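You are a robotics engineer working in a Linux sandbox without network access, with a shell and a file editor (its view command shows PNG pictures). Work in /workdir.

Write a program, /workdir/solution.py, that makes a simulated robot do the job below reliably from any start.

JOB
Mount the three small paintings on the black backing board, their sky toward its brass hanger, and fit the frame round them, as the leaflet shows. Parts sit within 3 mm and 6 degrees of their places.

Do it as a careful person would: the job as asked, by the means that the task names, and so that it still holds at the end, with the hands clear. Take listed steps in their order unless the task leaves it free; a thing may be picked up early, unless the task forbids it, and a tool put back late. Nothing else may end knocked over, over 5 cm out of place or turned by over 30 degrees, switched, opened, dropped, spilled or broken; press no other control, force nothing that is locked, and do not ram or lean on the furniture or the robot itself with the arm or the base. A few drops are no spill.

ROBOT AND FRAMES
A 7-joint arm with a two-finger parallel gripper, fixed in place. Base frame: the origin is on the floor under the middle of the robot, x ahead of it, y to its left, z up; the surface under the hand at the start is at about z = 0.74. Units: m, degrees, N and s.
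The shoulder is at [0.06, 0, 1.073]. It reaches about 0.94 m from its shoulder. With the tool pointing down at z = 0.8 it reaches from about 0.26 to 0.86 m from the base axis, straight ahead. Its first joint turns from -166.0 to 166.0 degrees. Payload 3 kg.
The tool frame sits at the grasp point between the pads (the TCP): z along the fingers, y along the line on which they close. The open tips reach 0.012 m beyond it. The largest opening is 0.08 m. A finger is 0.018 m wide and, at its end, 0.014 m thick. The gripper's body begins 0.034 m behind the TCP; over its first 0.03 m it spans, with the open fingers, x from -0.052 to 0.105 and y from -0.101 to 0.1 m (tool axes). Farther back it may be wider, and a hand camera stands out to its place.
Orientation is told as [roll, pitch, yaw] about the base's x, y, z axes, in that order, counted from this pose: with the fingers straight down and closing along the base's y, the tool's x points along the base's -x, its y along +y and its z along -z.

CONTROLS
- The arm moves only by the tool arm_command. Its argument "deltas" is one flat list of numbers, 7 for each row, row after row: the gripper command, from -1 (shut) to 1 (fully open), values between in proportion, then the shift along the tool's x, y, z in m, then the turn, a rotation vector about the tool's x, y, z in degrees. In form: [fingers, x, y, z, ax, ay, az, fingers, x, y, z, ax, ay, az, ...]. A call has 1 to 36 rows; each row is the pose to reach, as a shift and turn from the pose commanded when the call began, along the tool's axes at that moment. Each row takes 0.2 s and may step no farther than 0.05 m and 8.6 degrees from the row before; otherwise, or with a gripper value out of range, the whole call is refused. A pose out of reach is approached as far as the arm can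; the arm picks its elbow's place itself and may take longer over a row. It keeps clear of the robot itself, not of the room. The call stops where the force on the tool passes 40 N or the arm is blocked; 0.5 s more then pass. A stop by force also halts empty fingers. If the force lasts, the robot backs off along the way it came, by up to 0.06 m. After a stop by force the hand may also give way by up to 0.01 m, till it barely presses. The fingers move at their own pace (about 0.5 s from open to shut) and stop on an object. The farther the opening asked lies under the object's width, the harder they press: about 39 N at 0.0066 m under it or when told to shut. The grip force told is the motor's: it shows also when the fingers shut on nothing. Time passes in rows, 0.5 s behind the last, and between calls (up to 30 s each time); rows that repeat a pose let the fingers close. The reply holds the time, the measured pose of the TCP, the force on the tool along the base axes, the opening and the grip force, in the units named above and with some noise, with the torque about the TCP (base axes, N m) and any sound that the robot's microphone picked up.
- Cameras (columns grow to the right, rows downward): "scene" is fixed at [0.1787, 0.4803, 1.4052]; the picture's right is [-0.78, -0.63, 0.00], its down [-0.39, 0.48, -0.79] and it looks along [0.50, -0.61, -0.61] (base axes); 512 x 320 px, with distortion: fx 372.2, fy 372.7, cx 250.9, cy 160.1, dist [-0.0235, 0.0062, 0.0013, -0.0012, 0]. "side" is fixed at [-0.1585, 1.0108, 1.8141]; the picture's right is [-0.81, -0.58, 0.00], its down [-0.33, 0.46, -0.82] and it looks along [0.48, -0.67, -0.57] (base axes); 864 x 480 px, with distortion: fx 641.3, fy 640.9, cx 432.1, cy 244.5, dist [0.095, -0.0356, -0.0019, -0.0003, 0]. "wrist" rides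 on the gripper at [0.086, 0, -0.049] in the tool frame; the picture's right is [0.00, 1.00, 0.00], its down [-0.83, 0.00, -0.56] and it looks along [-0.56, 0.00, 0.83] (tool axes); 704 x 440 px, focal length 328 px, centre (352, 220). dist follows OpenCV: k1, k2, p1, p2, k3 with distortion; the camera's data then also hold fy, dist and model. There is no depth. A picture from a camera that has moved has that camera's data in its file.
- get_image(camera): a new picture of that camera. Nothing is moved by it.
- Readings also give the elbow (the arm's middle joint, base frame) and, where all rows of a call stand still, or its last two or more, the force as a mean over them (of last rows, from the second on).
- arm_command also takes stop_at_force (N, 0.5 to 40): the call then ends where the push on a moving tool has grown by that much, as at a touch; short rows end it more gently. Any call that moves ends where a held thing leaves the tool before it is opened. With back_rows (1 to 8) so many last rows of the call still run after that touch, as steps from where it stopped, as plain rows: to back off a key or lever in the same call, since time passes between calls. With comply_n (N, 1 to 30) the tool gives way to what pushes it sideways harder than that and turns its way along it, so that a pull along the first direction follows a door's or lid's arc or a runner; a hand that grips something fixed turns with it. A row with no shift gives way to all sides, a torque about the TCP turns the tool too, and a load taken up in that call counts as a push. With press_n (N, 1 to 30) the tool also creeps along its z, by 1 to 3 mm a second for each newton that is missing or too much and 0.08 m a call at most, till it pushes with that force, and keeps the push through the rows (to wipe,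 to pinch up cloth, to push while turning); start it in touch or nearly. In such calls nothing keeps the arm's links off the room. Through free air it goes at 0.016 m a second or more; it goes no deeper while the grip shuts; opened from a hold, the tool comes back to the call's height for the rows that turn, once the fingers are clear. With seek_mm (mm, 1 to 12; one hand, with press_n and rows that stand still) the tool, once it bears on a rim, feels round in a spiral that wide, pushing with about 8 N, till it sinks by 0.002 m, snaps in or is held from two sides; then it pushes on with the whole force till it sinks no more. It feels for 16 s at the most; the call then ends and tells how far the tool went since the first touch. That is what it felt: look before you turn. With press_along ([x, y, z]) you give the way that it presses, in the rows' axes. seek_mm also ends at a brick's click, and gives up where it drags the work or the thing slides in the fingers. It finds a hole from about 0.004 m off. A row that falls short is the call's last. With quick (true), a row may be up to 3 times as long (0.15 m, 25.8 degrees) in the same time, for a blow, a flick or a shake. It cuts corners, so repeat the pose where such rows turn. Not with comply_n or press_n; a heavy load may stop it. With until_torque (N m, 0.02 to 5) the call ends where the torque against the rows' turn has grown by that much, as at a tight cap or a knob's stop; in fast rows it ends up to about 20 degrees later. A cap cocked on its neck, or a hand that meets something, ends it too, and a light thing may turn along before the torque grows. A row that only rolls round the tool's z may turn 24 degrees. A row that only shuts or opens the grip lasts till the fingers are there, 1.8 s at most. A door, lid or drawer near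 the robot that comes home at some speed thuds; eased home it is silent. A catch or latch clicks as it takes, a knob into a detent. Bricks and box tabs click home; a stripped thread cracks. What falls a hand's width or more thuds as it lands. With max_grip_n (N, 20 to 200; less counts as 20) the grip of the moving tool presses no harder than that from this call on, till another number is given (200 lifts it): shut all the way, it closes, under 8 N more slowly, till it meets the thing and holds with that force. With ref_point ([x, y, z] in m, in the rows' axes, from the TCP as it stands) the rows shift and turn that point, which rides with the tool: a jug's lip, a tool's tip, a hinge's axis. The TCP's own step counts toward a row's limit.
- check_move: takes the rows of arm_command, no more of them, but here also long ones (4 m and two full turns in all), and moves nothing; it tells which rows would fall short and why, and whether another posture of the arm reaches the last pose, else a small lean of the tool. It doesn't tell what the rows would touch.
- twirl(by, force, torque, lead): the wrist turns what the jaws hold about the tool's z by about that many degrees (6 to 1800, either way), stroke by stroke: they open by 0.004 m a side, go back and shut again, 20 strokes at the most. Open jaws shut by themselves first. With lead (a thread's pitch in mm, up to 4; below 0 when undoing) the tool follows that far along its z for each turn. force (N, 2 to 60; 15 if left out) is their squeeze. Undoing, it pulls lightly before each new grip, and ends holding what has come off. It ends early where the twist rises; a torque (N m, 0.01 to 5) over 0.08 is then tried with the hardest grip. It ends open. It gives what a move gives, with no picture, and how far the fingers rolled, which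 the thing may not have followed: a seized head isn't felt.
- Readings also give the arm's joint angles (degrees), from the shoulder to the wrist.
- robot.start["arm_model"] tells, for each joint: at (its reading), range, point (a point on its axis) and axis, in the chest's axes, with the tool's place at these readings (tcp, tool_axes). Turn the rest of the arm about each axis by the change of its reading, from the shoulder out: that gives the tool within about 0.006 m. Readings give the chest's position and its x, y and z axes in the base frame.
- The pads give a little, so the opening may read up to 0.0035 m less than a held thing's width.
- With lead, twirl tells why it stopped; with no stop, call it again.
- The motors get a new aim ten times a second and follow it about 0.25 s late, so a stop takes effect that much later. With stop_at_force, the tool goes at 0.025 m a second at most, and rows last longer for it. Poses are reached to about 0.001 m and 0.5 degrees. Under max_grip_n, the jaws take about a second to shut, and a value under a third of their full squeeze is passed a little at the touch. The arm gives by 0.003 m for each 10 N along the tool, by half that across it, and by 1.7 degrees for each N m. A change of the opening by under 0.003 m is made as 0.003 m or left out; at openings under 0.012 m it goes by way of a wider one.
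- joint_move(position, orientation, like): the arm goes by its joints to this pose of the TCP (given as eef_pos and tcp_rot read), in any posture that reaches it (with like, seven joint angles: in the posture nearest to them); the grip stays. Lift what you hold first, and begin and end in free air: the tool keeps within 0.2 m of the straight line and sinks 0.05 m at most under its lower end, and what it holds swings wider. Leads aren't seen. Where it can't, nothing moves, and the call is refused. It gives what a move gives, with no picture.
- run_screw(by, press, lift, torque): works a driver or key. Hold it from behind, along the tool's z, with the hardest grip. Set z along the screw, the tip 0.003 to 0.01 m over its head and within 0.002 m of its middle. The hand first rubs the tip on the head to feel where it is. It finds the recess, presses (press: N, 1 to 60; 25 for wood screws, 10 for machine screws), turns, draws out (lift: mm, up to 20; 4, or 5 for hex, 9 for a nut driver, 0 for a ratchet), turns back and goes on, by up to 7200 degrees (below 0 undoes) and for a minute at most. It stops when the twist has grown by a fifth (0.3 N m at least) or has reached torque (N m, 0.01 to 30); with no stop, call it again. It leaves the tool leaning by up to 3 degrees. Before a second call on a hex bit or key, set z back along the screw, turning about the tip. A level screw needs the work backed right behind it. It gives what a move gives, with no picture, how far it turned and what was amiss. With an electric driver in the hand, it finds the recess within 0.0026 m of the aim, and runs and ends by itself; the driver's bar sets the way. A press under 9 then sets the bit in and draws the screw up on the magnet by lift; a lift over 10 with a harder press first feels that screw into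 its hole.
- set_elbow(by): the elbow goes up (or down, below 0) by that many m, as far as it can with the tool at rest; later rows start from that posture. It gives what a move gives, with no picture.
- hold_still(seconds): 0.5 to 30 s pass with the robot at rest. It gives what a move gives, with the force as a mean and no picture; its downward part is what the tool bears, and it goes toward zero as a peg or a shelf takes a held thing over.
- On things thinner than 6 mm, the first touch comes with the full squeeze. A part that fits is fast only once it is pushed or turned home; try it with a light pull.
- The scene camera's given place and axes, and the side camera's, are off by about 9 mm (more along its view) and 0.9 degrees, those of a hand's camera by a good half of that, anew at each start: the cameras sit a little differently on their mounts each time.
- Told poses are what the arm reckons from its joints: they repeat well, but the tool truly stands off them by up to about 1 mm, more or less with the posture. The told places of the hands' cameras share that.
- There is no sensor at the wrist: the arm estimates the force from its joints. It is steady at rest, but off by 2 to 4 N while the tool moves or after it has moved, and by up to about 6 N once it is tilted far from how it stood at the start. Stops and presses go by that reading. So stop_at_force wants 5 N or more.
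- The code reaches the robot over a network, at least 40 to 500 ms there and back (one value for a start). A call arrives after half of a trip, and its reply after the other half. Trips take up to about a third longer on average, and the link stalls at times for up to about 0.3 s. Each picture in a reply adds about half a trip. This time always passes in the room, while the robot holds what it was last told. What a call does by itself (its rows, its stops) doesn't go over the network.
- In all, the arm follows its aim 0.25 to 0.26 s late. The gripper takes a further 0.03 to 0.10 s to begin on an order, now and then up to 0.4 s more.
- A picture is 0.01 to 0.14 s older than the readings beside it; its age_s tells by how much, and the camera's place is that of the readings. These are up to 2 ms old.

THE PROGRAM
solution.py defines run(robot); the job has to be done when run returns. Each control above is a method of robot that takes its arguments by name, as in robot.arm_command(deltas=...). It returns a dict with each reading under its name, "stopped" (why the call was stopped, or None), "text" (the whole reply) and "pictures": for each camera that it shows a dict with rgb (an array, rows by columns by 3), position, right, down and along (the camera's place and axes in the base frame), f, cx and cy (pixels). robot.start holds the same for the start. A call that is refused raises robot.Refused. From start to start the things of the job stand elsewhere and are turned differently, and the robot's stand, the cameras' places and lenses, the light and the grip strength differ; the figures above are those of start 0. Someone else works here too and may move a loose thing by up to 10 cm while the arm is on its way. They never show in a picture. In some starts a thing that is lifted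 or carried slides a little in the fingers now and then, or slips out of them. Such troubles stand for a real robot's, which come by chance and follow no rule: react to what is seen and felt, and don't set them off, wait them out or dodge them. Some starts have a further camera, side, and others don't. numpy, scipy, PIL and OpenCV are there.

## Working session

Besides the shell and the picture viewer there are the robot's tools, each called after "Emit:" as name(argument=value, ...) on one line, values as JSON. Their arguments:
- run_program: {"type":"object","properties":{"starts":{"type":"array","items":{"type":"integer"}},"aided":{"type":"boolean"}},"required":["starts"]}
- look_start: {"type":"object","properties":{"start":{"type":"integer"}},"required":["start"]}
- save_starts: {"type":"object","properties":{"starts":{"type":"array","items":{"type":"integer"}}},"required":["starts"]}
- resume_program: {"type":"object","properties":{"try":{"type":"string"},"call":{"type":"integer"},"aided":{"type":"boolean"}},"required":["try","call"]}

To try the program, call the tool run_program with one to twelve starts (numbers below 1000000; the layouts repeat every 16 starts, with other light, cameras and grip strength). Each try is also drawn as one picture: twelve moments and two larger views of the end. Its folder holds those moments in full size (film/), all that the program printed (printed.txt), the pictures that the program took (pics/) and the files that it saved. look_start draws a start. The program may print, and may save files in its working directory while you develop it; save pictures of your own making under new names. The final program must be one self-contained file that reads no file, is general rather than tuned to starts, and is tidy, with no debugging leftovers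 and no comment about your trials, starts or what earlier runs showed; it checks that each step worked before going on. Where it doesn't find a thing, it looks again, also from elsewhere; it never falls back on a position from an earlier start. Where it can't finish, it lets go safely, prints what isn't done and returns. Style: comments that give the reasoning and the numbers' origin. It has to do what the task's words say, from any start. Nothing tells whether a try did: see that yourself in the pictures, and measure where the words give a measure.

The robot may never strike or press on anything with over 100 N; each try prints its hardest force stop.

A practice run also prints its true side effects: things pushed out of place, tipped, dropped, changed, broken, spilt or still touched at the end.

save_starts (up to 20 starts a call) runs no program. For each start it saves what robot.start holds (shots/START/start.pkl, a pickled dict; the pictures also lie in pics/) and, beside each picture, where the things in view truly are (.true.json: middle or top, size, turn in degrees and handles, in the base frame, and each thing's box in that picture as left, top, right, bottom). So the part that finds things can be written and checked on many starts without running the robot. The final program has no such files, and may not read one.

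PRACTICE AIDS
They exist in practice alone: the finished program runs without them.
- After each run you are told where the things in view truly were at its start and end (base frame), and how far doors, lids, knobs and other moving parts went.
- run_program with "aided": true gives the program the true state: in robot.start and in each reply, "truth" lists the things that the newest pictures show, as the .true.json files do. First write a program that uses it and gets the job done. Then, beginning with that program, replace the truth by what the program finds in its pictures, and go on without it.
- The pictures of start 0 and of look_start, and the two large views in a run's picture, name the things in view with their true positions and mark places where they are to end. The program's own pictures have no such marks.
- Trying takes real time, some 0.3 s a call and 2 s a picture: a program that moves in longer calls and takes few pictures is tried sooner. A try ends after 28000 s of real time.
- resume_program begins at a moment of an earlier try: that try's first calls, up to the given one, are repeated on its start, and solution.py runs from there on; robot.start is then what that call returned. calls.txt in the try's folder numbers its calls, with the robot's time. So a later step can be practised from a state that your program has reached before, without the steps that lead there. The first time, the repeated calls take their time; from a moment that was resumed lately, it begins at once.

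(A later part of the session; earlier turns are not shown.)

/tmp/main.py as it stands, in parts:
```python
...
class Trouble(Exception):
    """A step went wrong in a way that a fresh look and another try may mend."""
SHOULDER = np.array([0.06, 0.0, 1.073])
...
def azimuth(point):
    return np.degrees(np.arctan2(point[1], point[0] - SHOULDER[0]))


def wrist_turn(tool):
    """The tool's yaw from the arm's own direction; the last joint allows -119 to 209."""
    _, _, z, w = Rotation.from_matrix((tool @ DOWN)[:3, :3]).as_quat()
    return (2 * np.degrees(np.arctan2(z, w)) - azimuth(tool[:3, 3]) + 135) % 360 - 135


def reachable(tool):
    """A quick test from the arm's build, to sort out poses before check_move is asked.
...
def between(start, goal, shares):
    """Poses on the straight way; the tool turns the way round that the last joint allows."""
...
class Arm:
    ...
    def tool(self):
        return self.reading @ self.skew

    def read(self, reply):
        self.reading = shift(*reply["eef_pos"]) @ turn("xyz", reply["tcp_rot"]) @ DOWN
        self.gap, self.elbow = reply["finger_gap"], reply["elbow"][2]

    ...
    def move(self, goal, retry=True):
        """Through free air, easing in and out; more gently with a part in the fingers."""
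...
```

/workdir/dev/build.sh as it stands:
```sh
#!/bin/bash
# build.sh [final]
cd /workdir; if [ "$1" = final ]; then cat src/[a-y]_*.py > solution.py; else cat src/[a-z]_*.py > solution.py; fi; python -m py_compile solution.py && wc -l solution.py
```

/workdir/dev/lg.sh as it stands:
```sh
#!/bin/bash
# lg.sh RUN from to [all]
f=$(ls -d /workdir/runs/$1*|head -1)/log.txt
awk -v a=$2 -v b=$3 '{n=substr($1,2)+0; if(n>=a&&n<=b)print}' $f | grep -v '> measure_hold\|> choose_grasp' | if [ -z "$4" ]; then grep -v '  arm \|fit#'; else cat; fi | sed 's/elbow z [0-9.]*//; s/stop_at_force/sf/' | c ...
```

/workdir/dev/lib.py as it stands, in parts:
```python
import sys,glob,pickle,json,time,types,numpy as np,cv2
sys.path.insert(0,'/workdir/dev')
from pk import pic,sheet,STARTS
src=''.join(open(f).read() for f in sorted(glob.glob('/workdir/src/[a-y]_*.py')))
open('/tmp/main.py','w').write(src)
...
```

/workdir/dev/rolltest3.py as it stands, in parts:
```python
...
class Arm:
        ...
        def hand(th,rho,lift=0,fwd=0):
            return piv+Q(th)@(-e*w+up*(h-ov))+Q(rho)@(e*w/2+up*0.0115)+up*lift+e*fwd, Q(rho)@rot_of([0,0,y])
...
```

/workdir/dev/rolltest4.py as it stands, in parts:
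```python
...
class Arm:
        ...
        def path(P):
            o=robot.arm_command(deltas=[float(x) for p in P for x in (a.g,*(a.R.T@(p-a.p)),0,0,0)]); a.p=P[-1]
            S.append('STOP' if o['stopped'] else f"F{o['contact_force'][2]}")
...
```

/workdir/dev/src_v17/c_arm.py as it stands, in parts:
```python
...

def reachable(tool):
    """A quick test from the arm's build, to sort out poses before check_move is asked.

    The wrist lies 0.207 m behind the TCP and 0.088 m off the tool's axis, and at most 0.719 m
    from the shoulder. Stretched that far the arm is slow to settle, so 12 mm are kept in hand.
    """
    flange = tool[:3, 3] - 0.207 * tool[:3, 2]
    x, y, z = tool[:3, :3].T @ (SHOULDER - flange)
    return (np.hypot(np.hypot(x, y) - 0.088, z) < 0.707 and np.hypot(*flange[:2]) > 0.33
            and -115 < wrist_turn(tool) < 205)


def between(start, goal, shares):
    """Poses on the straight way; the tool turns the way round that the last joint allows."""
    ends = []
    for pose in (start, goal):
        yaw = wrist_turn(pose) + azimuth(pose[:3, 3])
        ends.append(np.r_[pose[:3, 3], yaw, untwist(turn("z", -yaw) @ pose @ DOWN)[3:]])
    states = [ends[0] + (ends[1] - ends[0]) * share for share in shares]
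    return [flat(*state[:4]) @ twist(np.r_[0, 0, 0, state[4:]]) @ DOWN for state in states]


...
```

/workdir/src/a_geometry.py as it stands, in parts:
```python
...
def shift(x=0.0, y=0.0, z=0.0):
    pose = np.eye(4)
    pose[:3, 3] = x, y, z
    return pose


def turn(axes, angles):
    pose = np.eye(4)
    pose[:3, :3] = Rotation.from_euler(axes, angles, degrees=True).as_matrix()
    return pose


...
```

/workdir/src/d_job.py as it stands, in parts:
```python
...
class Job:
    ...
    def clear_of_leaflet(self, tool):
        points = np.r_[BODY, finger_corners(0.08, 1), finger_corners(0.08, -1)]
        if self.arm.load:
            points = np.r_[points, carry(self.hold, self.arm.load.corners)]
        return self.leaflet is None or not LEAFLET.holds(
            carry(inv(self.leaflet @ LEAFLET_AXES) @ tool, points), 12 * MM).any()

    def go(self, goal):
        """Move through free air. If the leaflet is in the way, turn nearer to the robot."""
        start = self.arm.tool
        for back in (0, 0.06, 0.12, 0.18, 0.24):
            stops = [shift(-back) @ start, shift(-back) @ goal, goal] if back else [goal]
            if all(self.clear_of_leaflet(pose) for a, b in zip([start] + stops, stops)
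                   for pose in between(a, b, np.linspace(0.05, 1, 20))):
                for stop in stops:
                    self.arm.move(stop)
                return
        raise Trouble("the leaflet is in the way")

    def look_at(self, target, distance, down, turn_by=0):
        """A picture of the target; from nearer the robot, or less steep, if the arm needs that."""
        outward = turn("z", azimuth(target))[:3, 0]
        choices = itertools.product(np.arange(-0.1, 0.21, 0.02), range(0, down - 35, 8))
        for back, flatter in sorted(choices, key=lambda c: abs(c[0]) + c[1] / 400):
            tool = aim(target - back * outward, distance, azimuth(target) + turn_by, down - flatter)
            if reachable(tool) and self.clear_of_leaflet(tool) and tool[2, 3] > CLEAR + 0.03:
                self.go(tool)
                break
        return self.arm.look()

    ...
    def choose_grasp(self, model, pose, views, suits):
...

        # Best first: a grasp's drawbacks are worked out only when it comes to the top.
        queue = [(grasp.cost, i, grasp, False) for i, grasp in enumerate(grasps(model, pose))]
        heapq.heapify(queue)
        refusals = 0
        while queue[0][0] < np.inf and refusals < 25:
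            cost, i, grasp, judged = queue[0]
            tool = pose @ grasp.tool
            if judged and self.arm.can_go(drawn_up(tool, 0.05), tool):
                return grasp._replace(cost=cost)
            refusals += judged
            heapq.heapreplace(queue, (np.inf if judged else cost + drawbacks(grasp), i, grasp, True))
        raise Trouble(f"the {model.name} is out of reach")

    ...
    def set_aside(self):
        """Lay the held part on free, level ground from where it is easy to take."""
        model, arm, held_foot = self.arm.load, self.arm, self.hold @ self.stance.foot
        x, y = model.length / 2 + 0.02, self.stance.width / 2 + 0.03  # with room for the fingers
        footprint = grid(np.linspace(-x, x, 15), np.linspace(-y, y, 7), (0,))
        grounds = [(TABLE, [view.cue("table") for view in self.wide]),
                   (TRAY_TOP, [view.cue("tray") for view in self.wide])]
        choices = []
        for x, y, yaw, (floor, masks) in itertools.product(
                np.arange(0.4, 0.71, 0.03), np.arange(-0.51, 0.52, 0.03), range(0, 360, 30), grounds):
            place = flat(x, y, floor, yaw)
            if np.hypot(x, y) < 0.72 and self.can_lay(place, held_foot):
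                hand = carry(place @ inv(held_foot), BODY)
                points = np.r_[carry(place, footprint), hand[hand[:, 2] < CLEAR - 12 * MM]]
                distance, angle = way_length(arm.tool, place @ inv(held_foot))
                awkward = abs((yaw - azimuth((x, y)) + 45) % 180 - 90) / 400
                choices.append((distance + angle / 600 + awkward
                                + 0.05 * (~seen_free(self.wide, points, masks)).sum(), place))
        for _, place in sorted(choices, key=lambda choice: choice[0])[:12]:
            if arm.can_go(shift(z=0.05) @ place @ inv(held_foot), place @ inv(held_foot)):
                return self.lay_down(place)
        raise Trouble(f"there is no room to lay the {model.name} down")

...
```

```bash
cd /workdir && W=400 dev/lg.sh 023_start37 206 221 all | grep -v 'fit#' | sed -n '1,20p' | cut -c1-300; dev/lg.sh 023_start37 55 75 | cut -c1-250 | head -8; python dev/rp.py 023_start37 v050 v053
```

```text
[206 t374]   arm 15  [0.7092, -0.5064, 0.8825] [-0.1, -11.8, -37.8] F [1.0, 1.5, 2.3] gap 0.08   
[208 t376]   arm 6  [0.762, -0.4299, 0.8836] [-0.1, -11.8, -31.5] F [0.1, -1.1, -0.2] gap 0.08   
[209 t376] < examine (789.0,-505.9,745.3) y0.1 t0.5 roll 0
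[209 t376] > take short moulding
[210 t376]   check would fall short: row 2, 3, 4, 5, 6, 8 (row 2: the arm is stretched; short by 0.014 m and 25.0 degrees; another posture of the arm reaches the last pose)
[211 t376]   check would fall short: row 1, 2, 3, 4, 5, 6, 8 (row 1: the arm is stretched; short by 0.003 m and 5.0 degrees; another posture of the arm reaches the last pose)
[212 t376]   check would fall short: row 2, 3, 4, 5, 6, 8 (row 2: the arm is stretched; short by 0.013 m and 26.0 degrees; another posture of the arm reaches the last pose)
[213 t376]   check would fall short: row 2, 3, 4, 5, 6, 8 (row 2: the arm is stretched; short by 0.014 m and 25.0 degrees; another posture of the arm reaches the last pose)
[214 t376]   check would fall short: row 1, 2, 3, 4, 5, 6, 8 (row 1: the arm is stretched; short by 0.003 m and 4.0 degrees; another posture of the arm reaches the last pose)
[215 t376]   check would fall short: row 1, 2, 3, 4, 5, 6, 8 (row 1: the arm is stretched; short by 0.003 m and 5.0 degrees; another posture of the arm reaches the last pose)
[216 t376]   check would fall short: row 1, 2, 3, 4, 5, 6, 8 (row 1: the arm is stretched; short by 0.003 m and 5.0 degrees; another posture of the arm reaches the last pose)
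[217 t376]   check would fall short: row 2, 3, 4, 5, 6, 8 (row 2: the arm is stretched; short by 0.013 m and 26.0 degrees; another posture of the arm reaches the last pose)
[218 t376]   check would fall short: row 1, 2, 3, 4, 5, 6, 8 (row 1: the arm is stretched; short by 0.003 m and 4.0 degrees; another posture of the arm reaches the last pose)
[219 t376]   check would fall short: row 1, 2, 3, 4, 5, 6, 8 (row 1: the arm is stretched; short by 0.003 m and 4.0 degrees; another posture of the arm reaches the last pose)
[220 t376]   check would fall short: row 1, 2, 3, 4, 5, 6, 8 (row 1: the arm is stretched; short by 0.003 m and 5.0 degrees; another posture of the arm reaches the last pose)
[221 t376]   check would fall short: row 1, 2, 3, 4, 5, 6, 8 (row 1: the arm is stretched; short by 0.003 m and 4.0 degrees; another posture of the arm reaches the last pose)
[221 t376] PRINT Setback: the short moulding is out of reach.
[58 t124] < inspect [0] board (698.3,-180.9,740.0) y-90.3 t0.0
[58 t124] > do_step 1
[58 t124] > survey sunset painting
[62 t133] < survey sunset(736.5,146.3,748.6) y-95.9 t3.7; sailin(597.3,86.6,748.9) y164.8 t1.7; long m(733.2,-395.9,746.7) y-0.2 t0.1; long m(732.2,28.8,750.5) y-2.2 t3.6
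[63 t138] > examine sunset painting
[67 t144] < examine (737.4,146.5,745.8) y-97.1 t0.1 roll -0
[67 t144] > take sunset painting
[68 t144] < choose_grasp cost 0.1 [ 0.   0.  15.5] [  0.   0. 180.] gap 0.0620
```

View /tmp/a.png

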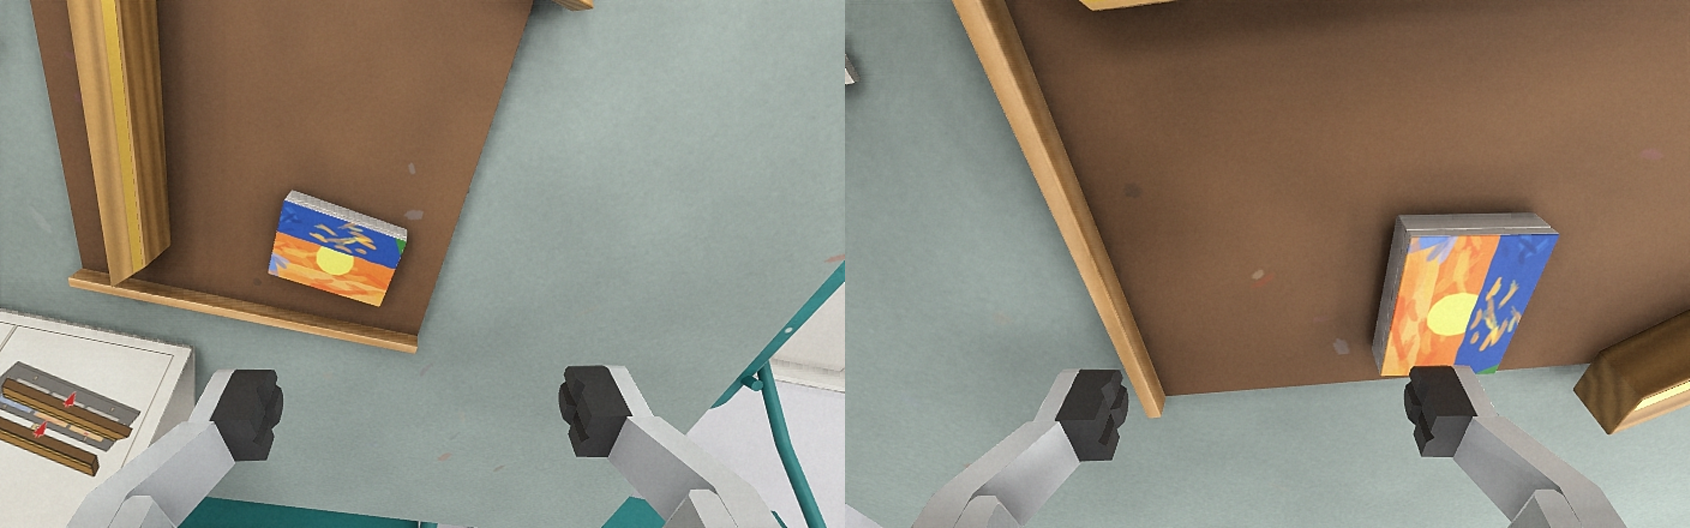

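```bash
cd /workdir && cat > dev/ed.py <<'E'
def sub(path, old, new, count=1):
    s=open(path).read()
    assert old in s, (path, old[:60])
    open(path,'w').write(s.replace(old,new,count))
def span(path, a, b, new):
    s=open(path).read(); i=s.index(a); j=s.index(b,i)
    open(path,'w').write(s[:i]+new+s[j:])
A,B,C,D,Z=['/workdir/src/'+n+'.py' for n in ('a_geometry','b_vision','c_arm','d_job','z_debug')]
E
python - <<'E'
import sys; sys.path.insert(0,'/workdir/dev')
from ed import *
span(C,'def reachable(tool):','def between','''def reachable(tool, spare=1.0):
    """A quick test from the arm's build, to sort out poses before check_move is asked.

    The wrist lies 0.207 m behind the TCP and 0.088 m off the tool's axis, and at most 0.719 m
    from the shoulder. At its limits the arm is slow to settle, so `spare` times 12 mm of reach
    and 4 degrees of the last joint are kept in hand.
    """
    flange = tool[:3, 3] - 0.207 * tool[:3, 2]
    x, y, z = tool[:3, :3].T @ (SHOULDER - flange)
    return (np.hypot(np.hypot(x, y) - 0.088, z) < 0.719 - 0.012 * spare
            and np.hypot(*flange[:2]) > 0.31 + 0.02 * spare
            and abs(wrist_turn(tool) - 45) < 164 - 4 * spare)


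def drawn_back(tool, distance):
    return shift(*(-distance * turn("z", azimuth(tool[:3, 3]))[:3, 0])) @ tool


''')
span(D,'    def go(self, goal):','    def look_at','''    def route(self, goal):
        """Stops on the way through free air; none if there is no way.

        Where the leaflet or the arm's reach forbids the straight way, the tool turns nearer to
        the robot.
        """
        start = self.arm.tool
        backs = sorted(itertools.product((0, 0.06, 0.12, 0.18, 0.24), repeat=2), key=sum)
        for first, last in backs:
            stops = [drawn_back(start, first)] * bool(first) + [drawn_back(goal, last)] * bool(last)
            stops.append(goal)
            if all(self.clear_of_leaflet(pose) and reachable(pose, 0.3)
                   for a, b in zip([start] + stops, stops)
                   for pose in between(a, b, np.linspace(0.1, 1, 16))):
                return stops
        return []

    def can_go(self, above, goal):
        stops = self.route(above)
        return bool(stops) and self.arm.can_go(*stops, goal)

    def go(self, goal):
        stops = self.route(goal)
        if not stops:
            raise Trouble("there is no free way for the hand")
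        for stop in stops:
            self.arm.move(stop)

''')
sub(D,'if judged and self.arm.can_go(','if judged and self.can_go(')
sub(D,'if arm.can_go(shift(z=0.05) @ place','if self.can_go(shift(z=0.05) @ place')
E
dev/build.sh
```

```text
1442 solution.py
```

Emit:
run_program(starts=[37,40,39,33])

```text
start 37: the program ran to its end; ended at 1460 s after 795 calls; force stops 0; side effects: none; picture: runs/024_start37/film.png
truly, at the start (base frame, m): backing board middle [0.71, -0.18, 0.749], turned -90.0 degrees; lighthouse painting middle [0.67, -0.493, 0.754], turned 81.0 degrees; sunset painting middle [0.811, 0.136, 0.754], turned -98.0 degrees; sailing boat painting middle [0.598, 0.088, 0.754], turned 165.0 degrees; long frame moulding middle [0.717, 0.029, 0.759], turned -2.0 degrees; long frame moulding middle [0.735, -0.395, 0.759], turned 0.0 degrees; short frame moulding middle [0.79, -0.505, 0.759], turned 0.0 degrees; short frame moulding middle [0.63, 0.187, 0.759], turned -144.0 degrees; painting parts board middle [0.724, 0.094, 0.749], turned -92.0 degrees
truly, at the end (base frame, m): backing board middle [0.712, -0.18, 0.749], turned -90.0 degrees; lighthouse painting middle [0.701, -0.105, 0.757], turned -90.0 degrees; sunset painting middle [0.7, -0.18, 0.757], turned -90.0 degrees; sailing boat painting middle [0.701, -0.256, 0.757], turned -90.0 degrees; long frame moulding middle [0.742, -0.18, 0.762], turned 90.0 degrees; long frame moulding middle [0.66, -0.181, 0.762], turned -90.0 degrees; short frame moulding middle [0.78, -0.524, 0.756], turned -11.0 degrees; short frame moulding middle [0.7, -0.053, 0.762], turned -180.0 degrees; painting parts board middle [0.723, 0.099, 0.749], turned -93.0 degrees
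[96] Setback: the sailing boat painting slipped out of the fingers.
[147] Setback: the grip on the sailing boat painting reads 0 mm.
[169] Setback: the fingers met something beside the sailing boat painting.
[191] Setback: the fingers met something beside the sailing boat painting.
[266] Setback: the long moulding has been moved.
[348] Setback: the short moulding slipped out of the fingers.
[379] Setback: the short moulding is out of reach.
[421] Setback: the short moulding is out of reach.
[453] Setback: the short moulding is out of reach.
[483] Setback: the short moulding is out of reach.
[515] Setback: the short moulding is out of reach.
[545] Setback: the short moulding is out of reach.
[587] Setback: the short moulding is out of reach.
[617] Setback: the short moulding is out of reach.
[647] Setback: the short moulding is out of reach.
[677] Setback: the short moulding is out of reach.
[707] Setback: the short moulding is out of reach.
[734] Setback: the short moulding has been moved.
[763] Setback: the short moulding is out of reach.
[793] Setback: the short moulding is out of reach.
[795] Not done: the short moulding is not in its place.
[795] time 1460 cpu 211

start 40: the program ran to its end; ended at 645 s after 402 calls; force stops 0; side effects: none; picture: runs/024_start40/film.png
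truly, at the start (base frame, m): backing board middle [0.71, -0.18, 0.749], turned -90.0 degrees; lighthouse painting middle [0.677, -0.508, 0.754], turned -9.0 degrees; sunset painting middle [0.825, 0.145, 0.754], turned -96.0 degrees; sailing boat painting middle [0.708, 0.207, 0.754], turned 144.0 degrees; long frame moulding middle [0.735, 0.035, 0.759], turned 0.0 degrees; long frame moulding middle [0.735, -0.395, 0.759], turned 0.0 degrees; short frame moulding middle [0.79, -0.505, 0.759], turned 0.0 degrees; short frame moulding middle [0.586, 0.12, 0.758], turned 36.0 degrees
truly, at the end (base frame, m): backing board middle [0.71, -0.182, 0.749], turned -90.0 degrees; lighthouse painting middle [0.699, -0.106, 0.757], turned -89.0 degrees; sunset painting middle [0.7, -0.181, 0.757], turned -89.0 degrees; sailing boat painting middle [0.701, -0.258, 0.757], turned -89.0 degrees; long frame moulding middle [0.659, -0.182, 0.762], turned -90.0 degrees; long frame moulding middle [0.741, -0.181, 0.762], turned 90.0 degrees; short frame moulding middle [0.701, -0.309, 0.762], turned 0.0 degrees; short frame moulding middle [0.699, -0.055, 0.762], turned -180.0 degrees; painting parts board middle [0.74, 0.1, 0.749], turned -90.0 degrees
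[402] Done: the paintings and the frame sit in their places.
[402] time 645 cpu 63

start 39: the program ran to its end; ended at 377 s after 251 calls; force stops 0; side effects: none; picture: runs/024_start39/film.png
truly, at the start (base frame, m): backing board middle [0.61, 0.17, 0.749], turned -90.0 degrees; lighthouse painting middle [0.584, -0.219, 0.754], turned -176.0 degrees; sunset painting middle [0.714, 0.487, 0.754], turned -93.0 degrees; sailing boat painting middle [0.624, 0.483, 0.754], turned 96.0 degrees; long frame moulding middle [0.628, 0.373, 0.759], turned 3.0 degrees; long frame moulding middle [0.635, -0.045, 0.759], turned 0.0 degrees; short frame moulding middle [0.69, -0.155, 0.759], turned 0.0 degrees; short frame moulding middle [0.535, 0.555, 0.757], turned 46.0 degrees; painting parts board middle [0.631, 0.438, 0.749], turned -87.0 degrees
truly, at the end (base frame, m): backing board middle [0.611, 0.17, 0.749], turned -90.0 degrees; lighthouse painting middle [0.6, 0.245, 0.757], turned -90.0 degrees; sunset painting middle [0.6, 0.17, 0.757], turned -90.0 degrees; sailing boat painting middle [0.6, 0.094, 0.757], turned -90.0 degrees; long frame moulding middle [0.641, 0.17, 0.762], turned 90.0 degrees; long frame moulding middle [0.56, 0.17, 0.762], turned -90.0 degrees; short frame moulding middle [0.601, 0.043, 0.762], turned 0.0 degrees; short frame moulding middle [0.6, 0.297, 0.762], turned -180.0 degrees; moulding parts board middle [0.64, -0.11, 0.749], turned -90.0 degrees
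[251] Done: the paintings and the frame sit in their places.
[251] time 377 cpu 25

start 33: the program ran to its end; ended at 622 s after 363 calls; force stops 0; side effects: none; picture: runs/024_start33/film.png
truly, at the start (base frame, m): backing board middle [0.601, -0.144, 0.749], turned -90.0 degrees; lighthouse painting middle [0.588, -0.428, 0.754], turned -120.0 degrees; sunset painting middle [0.725, 0.195, 0.754], turned -96.0 degrees; sailing boat painting middle [0.522, 0.234, 0.754], turned 153.0 degrees; long frame moulding middle [0.497, 0.064, 0.759], turned 168.0 degrees; long frame moulding middle [0.635, -0.345, 0.759], turned 0.0 degrees; short frame moulding middle [0.69, -0.455, 0.759], turned 0.0 degrees; short frame moulding middle [0.485, 0.16, 0.759], turned -1.0 degrees; moulding parts board middle [0.64, -0.41, 0.749], turned -90.0 degrees
truly, at the end (base frame, m): backing board middle [0.603, -0.146, 0.749], turned -90.0 degrees; lighthouse painting middle [0.592, -0.069, 0.757], turned -90.0 degrees; sunset painting middle [0.592, -0.146, 0.757], turned -90.0 degrees; sailing boat painting middle [0.592, -0.222, 0.757], turned -90.0 degrees; long frame moulding middle [0.551, -0.146, 0.762], turned -90.0 degrees; long frame moulding middle [0.633, -0.146, 0.762], turned 90.0 degrees; short frame moulding middle [0.592, -0.273, 0.762], turned 0.0 degrees; short frame moulding middle [0.592, -0.019, 0.762], turned -180.0 degrees; painting parts board middle [0.64, 0.15, 0.749], turned -90.0 degrees
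[24] Setback: the lighthouse painting has been moved.
[165] Setback: the long moulding slipped out of the fingers.
[214] Setback: the long moulding does not sit in its place.
[239] Setback: the long moulding has been moved.
[264] Setback: the long moulding has been moved.
[363] Done: the paintings and the frame sit in their places.
[363] time 622 cpu 50
```

```bash
cd /workdir; dev/lg.sh 024_start37 88 215 | grep -v "inspect\|do_step\|> survey\|> examine" | cut -c1-150
```

```text
[95 t179] < measure_hold [16.5 -0.3 19.9] [ 0.3  8.1 -0.1] part (597.4,86.4,789.3) y164.6 t0.1
[95 t179] > mount 2
[96 t181] PRINT Setback: the sailing boat painting slipped out of the fingers.
[135 t252] < survey long m(733.6,-395.5,746.7) y-0.2 t0.3; long m(715.9,28.3,748.3) y-1.9 t1.7; short (629.9,185.5,746.4) y-144.5 t0.3; short (786.9,-
[140 t260] < examine (607.8,60.0,760.2) y-169.4 t34.4 roll 34
[140 t260] > take sailing boat painting
[141 t260] < choose_grasp cost 5.9 [ 0.   4.2 21.5] [ 12.3  26.7 176.4] gap 0.0692
[147 t272] PRINT Setback: the grip on the sailing boat painting reads 0 mm.
[158 t291] < survey sailin(603.5,88.2,748.1) y-171.1 t2.9; long m(733.2,-395.8,745.9) y-0.0 t0.3; long m(713.8,32.7,747.8) y-2.3 t1.5; short (630.2,19
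[163 t302] < examine (603.4,88.0,745.9) y-172.1 t0.1 roll 0
[163 t302] > take sailing boat painting
[164 t302] < choose_grasp cost 11.5 [-8.   0.  15.5] [  0.   0. 180.] gap 0.0620
[169 t312] PRINT Setback: the fingers met something beside the sailing boat painting.
[180 t332] < survey sailin(603.9,87.7,748.7) y-171.6 t3.8; long m(733.6,-395.8,746.1) y-0.2 t0.3; long m(714.3,31.9,747.5) y-2.2 t0.6; short (630.0,19
[185 t343] < examine (603.7,87.8,745.5) y-172.0 t0.2 roll -0
[185 t343] > take sailing boat painting
[186 t343] < choose_grasp cost 11.6 [-16.    0.   15.5] [  0.   0. 180.] gap 0.0620
[191 t352] PRINT Setback: the fingers met something beside the sailing boat painting.
[202 t372] < survey sailin(603.2,88.1,750.1) y-171.5 t1.4; long m(733.2,-396.2,746.0) y0.0 t0.3; long m(714.3,31.6,747.4) y-2.0 t0.3; short (630.0,191
[207 t383] < examine (603.3,88.0,746.0) y-172.0 t0.1 roll -0
[207 t383] > take sailing boat painting
[208 t383] < choose_grasp cost 10.5 [16.   0.  19.6] [ 11.3  -1.8 161.6] gap 0.0635
```

```bash
cd /workdir && dev/lg.sh 024_start37 335 379 all | grep -v "inspect\|do_step\|> survey\|> examine\|fit#" | cut -c1-170 | head -40
```

```text
[335 t600]   arm 6  [0.761, -0.4304, 0.8838] [-0.1, -12.2, -31.6] F [0.4, -1.1, 1.8] gap 0.0796   
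[336 t600] < examine (788.7,-505.8,745.5) y0.1 t0.4 roll -0
[336 t600] > take short moulding
[337 t600]   check would fall short: row 22, 23, 24, 25, 26, 27, 28, 29, 30, 31, 32 (row 22: joint 7 at its end (1 is at the shoulder); short by 0.008 m and 0.0 degrees; 
[338 t600] < choose_grasp cost 12.8 [-10.3   0.   24.5] [-62.4   9.9 150.7] gap 0.0395
[339 t605]   arm 5  [0.7096, -0.3995, 0.8837] [-0.1, -12.2, -31.7] F [1.4, 0.0, -0.3] gap 0.0796   
[340 t610]   arm 21  [0.7192, -0.4356, 0.8513] [-0.2, 16.5, 65.2] F [-0.7, -0.6, 0.9] gap 0.0796   
[341 t615]   arm 21  [0.7291, -0.4719, 0.8196] [-0.3, 45.1, 161.8] F [-2.3, 1.5, 2.3] gap 0.0796   
[342 t616]   arm 4  [0.7779, -0.5056, 0.8195] [0.0, 45.3, 162.2] F [-1.4, -1.0, 1.0] gap 0.0796   
[344 t618]   arm 2  [0.778, -0.5055, 0.8197] [0.0, 45.4, 162.1] F [-1.5, -1.1, 0.9] gap 0.0396   
[345 t620]   arm 3  [0.7783, -0.5047, 0.7923] [0.6, 45.1, 162.6] F [2.1, 1.9, 3.8] gap 0.0396   
[346 t622]   arm 8 {'sf': 8} [0.7784, -0.5049, 0.7704] [0.6, 45.1, 162.6] F [1.4, 0.4, 0.2] gap 0.0396   
[347 t624]   arm 2  [0.7784, -0.505, 0.7706] [0.6, 45.1, 162.6] F [0.7, 1.0, 0.2] gap 0.02   
[348 t625]   arm 5  [0.7783, -0.5045, 0.8139] [0.6, 45.1, 162.5] F [-1.3, 0.1, 0.3] gap 0.0 stopped in row 5: the held thing left the tool; the commanded pose is now the 
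[348 t625] PRINT Setback: the short moulding slipped out of the fingers.
[349 t627]   arm 2  [0.7784, -0.5045, 0.8139] [0.6, 45.1, 162.6] F [-0.9, 0.1, 0.2] gap 0.08   
[350 t632]   arm 20  [0.701, -0.3609, 0.8616] [0.2, 20.5, 71.0] F [0.6, 0.1, 3.3] gap 0.08   
[351 t636]   arm 20  [0.6236, -0.2161, 0.9099] [0.1, -4.3, -20.8] F [-0.2, 0.9, 0.1] gap 0.08   
[353 t639]   arm 7  [0.7204, -0.1237, 0.9223] [0.0, 20.1, -10.9] F [0.4, 0.8, 3.1] gap 0.08   
[355 t644]   arm 14  [0.5941, -0.3703, 1.1291] [-0.1, 8.0, -34.9] F [2.4, -0.2, 0.2] gap 0.08   
[357 t648]   arm 17  [0.6255, 0.0774, 1.1454] [-0.2, 16.0, 7.6] F [0.6, 0.6, 2.7] gap 0.08   
[358 t648] < survey short (767.7,-509.0,757.9) y168.5 t88.7
[359 t656]   arm 2  [0.6255, 0.0773, 1.1454] [-0.2, 16.0, 7.6] F [0.6, 0.5, 2.7] gap 0.08   
[360 t661]   arm 24  [0.6864, -0.5207, 0.8806] [0.3, -12.0, -40.0] F [2.0, -0.6, 0.2] gap 0.08   
[362 t664]   arm 6  [0.7408, -0.4459, 0.8805] [0.2, -12.0, -33.1] F [1.0, 0.7, 0.5] gap 0.08   
[363 t664] < examine (780.9,-511.7,756.1) y-11.0 t89.6 roll 90
[363 t664] > stand_up short moulding
[364 t670]   arm 12  [0.5938, -0.3694, 1.1295] [-0.1, 8.1, -34.5] F [1.5, -0.8, 1.6] gap 0.08   
[366 t675]   arm 17  [0.6257, 0.0779, 1.1452] [0.1, 15.9, 7.9] F [0.7, 0.4, 2.2] gap 0.08   
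[367 t675] > free_edges short moulding
[367 t675] < free_edges ['(588.5,-460.0,740.0) y-90.1 t0.0', '(588.5,-480.0,740.0) y-90.1 t0.0', '(588.6,-440.0,740.0) y-90.1 t0.0', 29]
[368 t682]   arm 25  [0.6994, -0.5235, 0.8796] [0.1, -11.9, -39.2] F [0.4, 2.1, 1.2] gap 0.08   
[370 t684]   arm 6  [0.7539, -0.4492, 0.8786] [0.0, -12.0, -33.2] F [1.8, -0.8, 4.8] gap 0.08   
[371 t684] < examine (781.0,-511.8,755.8) y-11.1 t89.4 roll 89
[371 t684] > take short moulding
[372 t684]   check would fall short: row 16, 17, 18, 19, 20, 21, 22, 23, 24, 25, 26, 27, 28, 29, 30, 31, 32 (row 16: joint 7 at its end (1 is at the shoulder); short by 0
[373 t684]   check would fall short: row 16, 17, 18, 19, 20, 21, 22, 23, 24, 25, 26, 27, 28, 29, 30, 31, 32 (row 16: joint 7 at its end (1 is at the shoulder); short by 0
[374 t684]   check would fall short: row 16, 17, 18, 19, 20, 21, 22, 23, 24, 25, 26, 27, 28, 29, 30, 31, 32 (row 16: joint 7 at its end (1 is at the shoulder); short by 0
[375 t684]   check would fall short: row 16, 17, 18, 19, 20, 21, 22, 23, 24, 25, 26, 27, 28, 29, 30, 31, 32 (row 16: joint 7 at its end (1 is at the shoulder); short by 0
[376 t684]   check would fall short: row 23, 24, 25, 26, 27, 28, 29, 30, 31, 32 (row 23: joint 7 at its end (1 is at the shoulder); short by 0.006 m and 0.0 degrees; anot
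```

```bash
cd /workdir && python dev/rp.py 024_start37 v140 v163 && dev/lg.sh 024_start33 158 268 | grep -v "inspect\|do_step\|> survey\|> examine" | cut -c1-140
```

```text
[158 t277] < choose_grasp cost 0.9 [53.2  0.  29. ] [  0.   0. 180.] gap 0.0320
[165 t288] PRINT Setback: the long moulding slipped out of the fingers.
[174 t304] < survey long m(494.3,87.3,747.7) y172.1 t1.4; short (484.6,160.3,746.4) y-0.2 t3.3; short (690.4,-454.5,745.5) y0.4 t2.8
[179 t314] < examine (493.4,87.6,744.5) y171.9 t0.8 roll 1
[179 t314] > take long moulding
[180 t314] < choose_grasp cost 0.9 [53.2  0.  29. ] [  0.   0. 180.] gap 0.0320
[188 t326] < measure_hold [52.1  1.2 29.4] [-0.  -0.1  0.6] part (493.0,87.5,789.6) y171.2 t0.4
[188 t326] > mount 4
[190 t332] < measure_hold [52.8  1.4 27.1] [0.6 1.5 0.2] part (548.8,-141.1,791.0) y-89.5 t1.6
[192 t334] < measure_hold [52.6  1.2 29.8] [0.  4.5 0.4] part (550.5,-144.7,784.5) y-90.3 t2.9
[194 t336] < measure_hold [52.6  1.2 29.9] [-0.2  4.4  0.4] part (550.4,-142.0,790.0) y-90.3 t0.4
[196 t338] < measure_hold [52.6  1.2 29.8] [-0.2  4.3  0.4] part (550.3,-142.7,762.1) y-90.3 t0.3
[199 t341] < measure_hold [52.8  1.3 28.3] [1.2 2.5 0.3] part (549.1,-142.1,760.9) y-90.1 t2.3
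[202 t344] < measure_hold [52.7  1.2 28.6] [1.9 3.  0.3] part (550.8,-142.4,789.7) y-90.6 t1.2
[204 t346] < measure_hold [52.7  1.2 28.5] [2.8 2.7 0.2] part (550.3,-142.6,763.0) y-90.6 t1.0
[207 t350] < measure_hold [60.  -0.2 35.4] [3.9 9.8 1.3] part (552.8,-139.6,746.2) y-91.6 t6.9
[214 t363] PRINT Setback: the long moulding does not sit in its place.
[223 t379] < survey long m(557.7,-140.8,746.0) y-89.1 t6.6; short (484.5,160.3,746.6) y-0.2 t2.9; short (690.7,-454.0,744.8) y0.2 t1.5
[228 t390] < examine (560.6,-142.0,777.8) y90.1 t155.1 roll -155
[228 t390] > stand_up long moulding
[232 t398] > free_edges long moulding
[232 t398] < free_edges ['(489.7,-407.7,740.0) y-90.0 t0.0', '(489.7,-427.7,740.0) y-90.0 t0.0', '(489.7,-367.7,740.0) y-90.0 t0.0', 24]
[236 t405] < examine (550.7,-143.3,784.4) y90.1 t178.3 roll -178
[236 t405] > take long moulding
[237 t405] < choose_grasp cost 0.4 [ 0.  0. -3.] [-180.   -0.   -0.] gap 0.0320
[239 t411] PRINT Setback: the long moulding has been moved.
[248 t429] < survey long m(538.6,-142.0,755.8) y-89.8 t89.4; short (484.7,160.8,747.0) y-0.2 t2.5; short (691.5,-453.9,743.9) y0.2 t1.7
[253 t440] < examine (560.7,-142.5,777.9) y90.2 t154.7 roll -155
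[253 t440] > stand_up long moulding
[257 t449] > free_edges long moulding
[257 t449] < free_edges ['(489.5,-407.6,740.0) y-90.0 t0.0', '(489.5,-427.6,740.0) y-90.0 t0.0', '(489.5,-367.6,740.0) y-90.0 t0.0', 25]
[261 t455] < examine (550.7,-143.4,784.6) y90.1 t178.8 roll -179
[261 t455] > take long moulding
[262 t455] < choose_grasp cost 0.5 [0.  0.  4.5] [ -0. 180.   0.] gap 0.0320
[264 t461] PRINT Setback: the long moulding has been moved.
```

View /tmp/a.png

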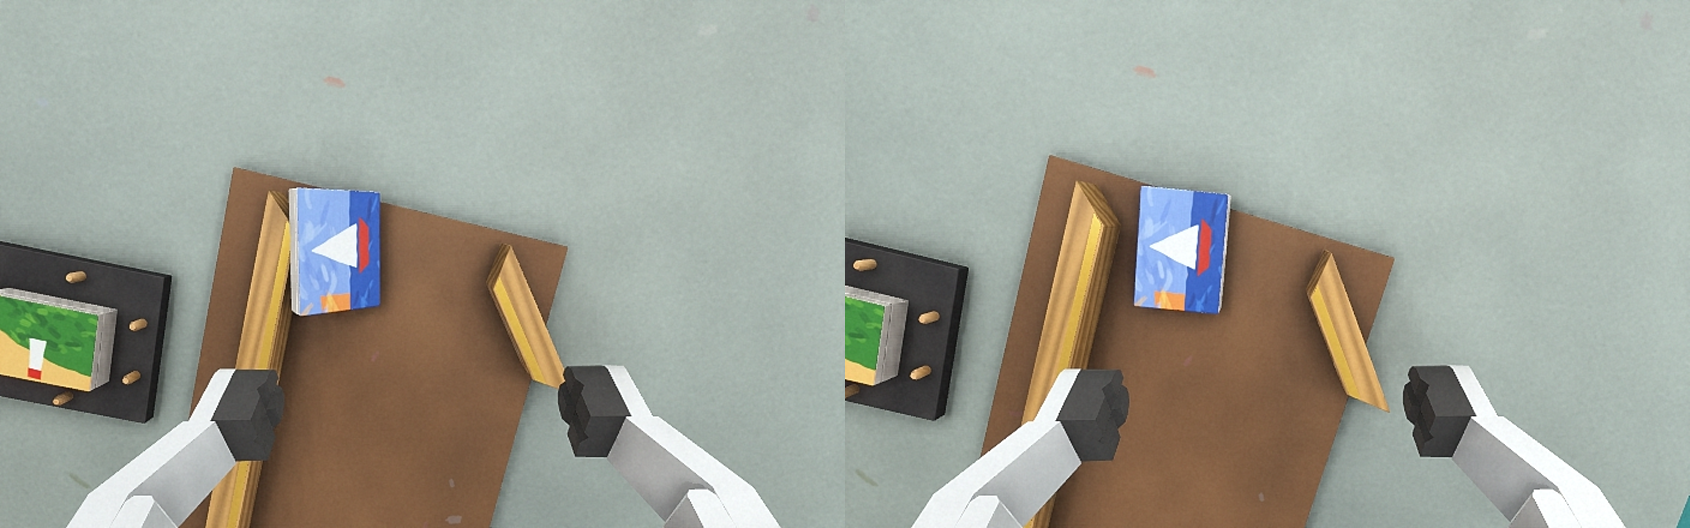

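```bash
cd /workdir && dev/lg.sh 024_start33 194 236 all | grep "fit#" | grep "long" | cut -c1-140 | sed -n '1,4p;$p'; k=$(dev/lg.sh 024_start33 196 196 all | grep "fit#" | grep long | head -1 | sed 's/.*fit#\([0-9]*\).*/\1/'); python dev/rp.py 024_start33 $k v207 v226 v228
```

```text
[194 t336]     fit#300 long m [194] 0.80 37 (550.4,-142.0,790.0) y-90.3 t0.4 d [-0.   0.1 -0. ] [ 0.2  0.  -0. ]
[196 t338]     fit#302 long m [196] 0.83 38 (550.3,-142.7,762.1) y-90.3 t0.3 d [-0.1 -0.   0.2] [-0.   0.1  0. ]
[199 t341]     fit#304 long m [199] 0.81 35 (549.1,-142.1,760.9) y-90.1 t2.3 d [-1.  -0.9  3.2] [-1.4  1.8  0.1]
[202 t344]     fit#305 long m [202] 0.82 36 (550.8,-142.4,789.7) y-90.6 t1.2 d [ 0.3 -0.3 -0.8] [-0.8 -0.5  0. ]
[236 t405]     fit#489 long m [234, 236] 0.66 104 (550.7,-143.3,784.4) y90.1 t178.3 d [ 0.1  0.  -0.3] [ 0.9  0.  -0. ]
302 long moulding [196] 0.83 now 0.83 (550.3,-142.7,762.1) yaw -90.3 tilt 0.3
```

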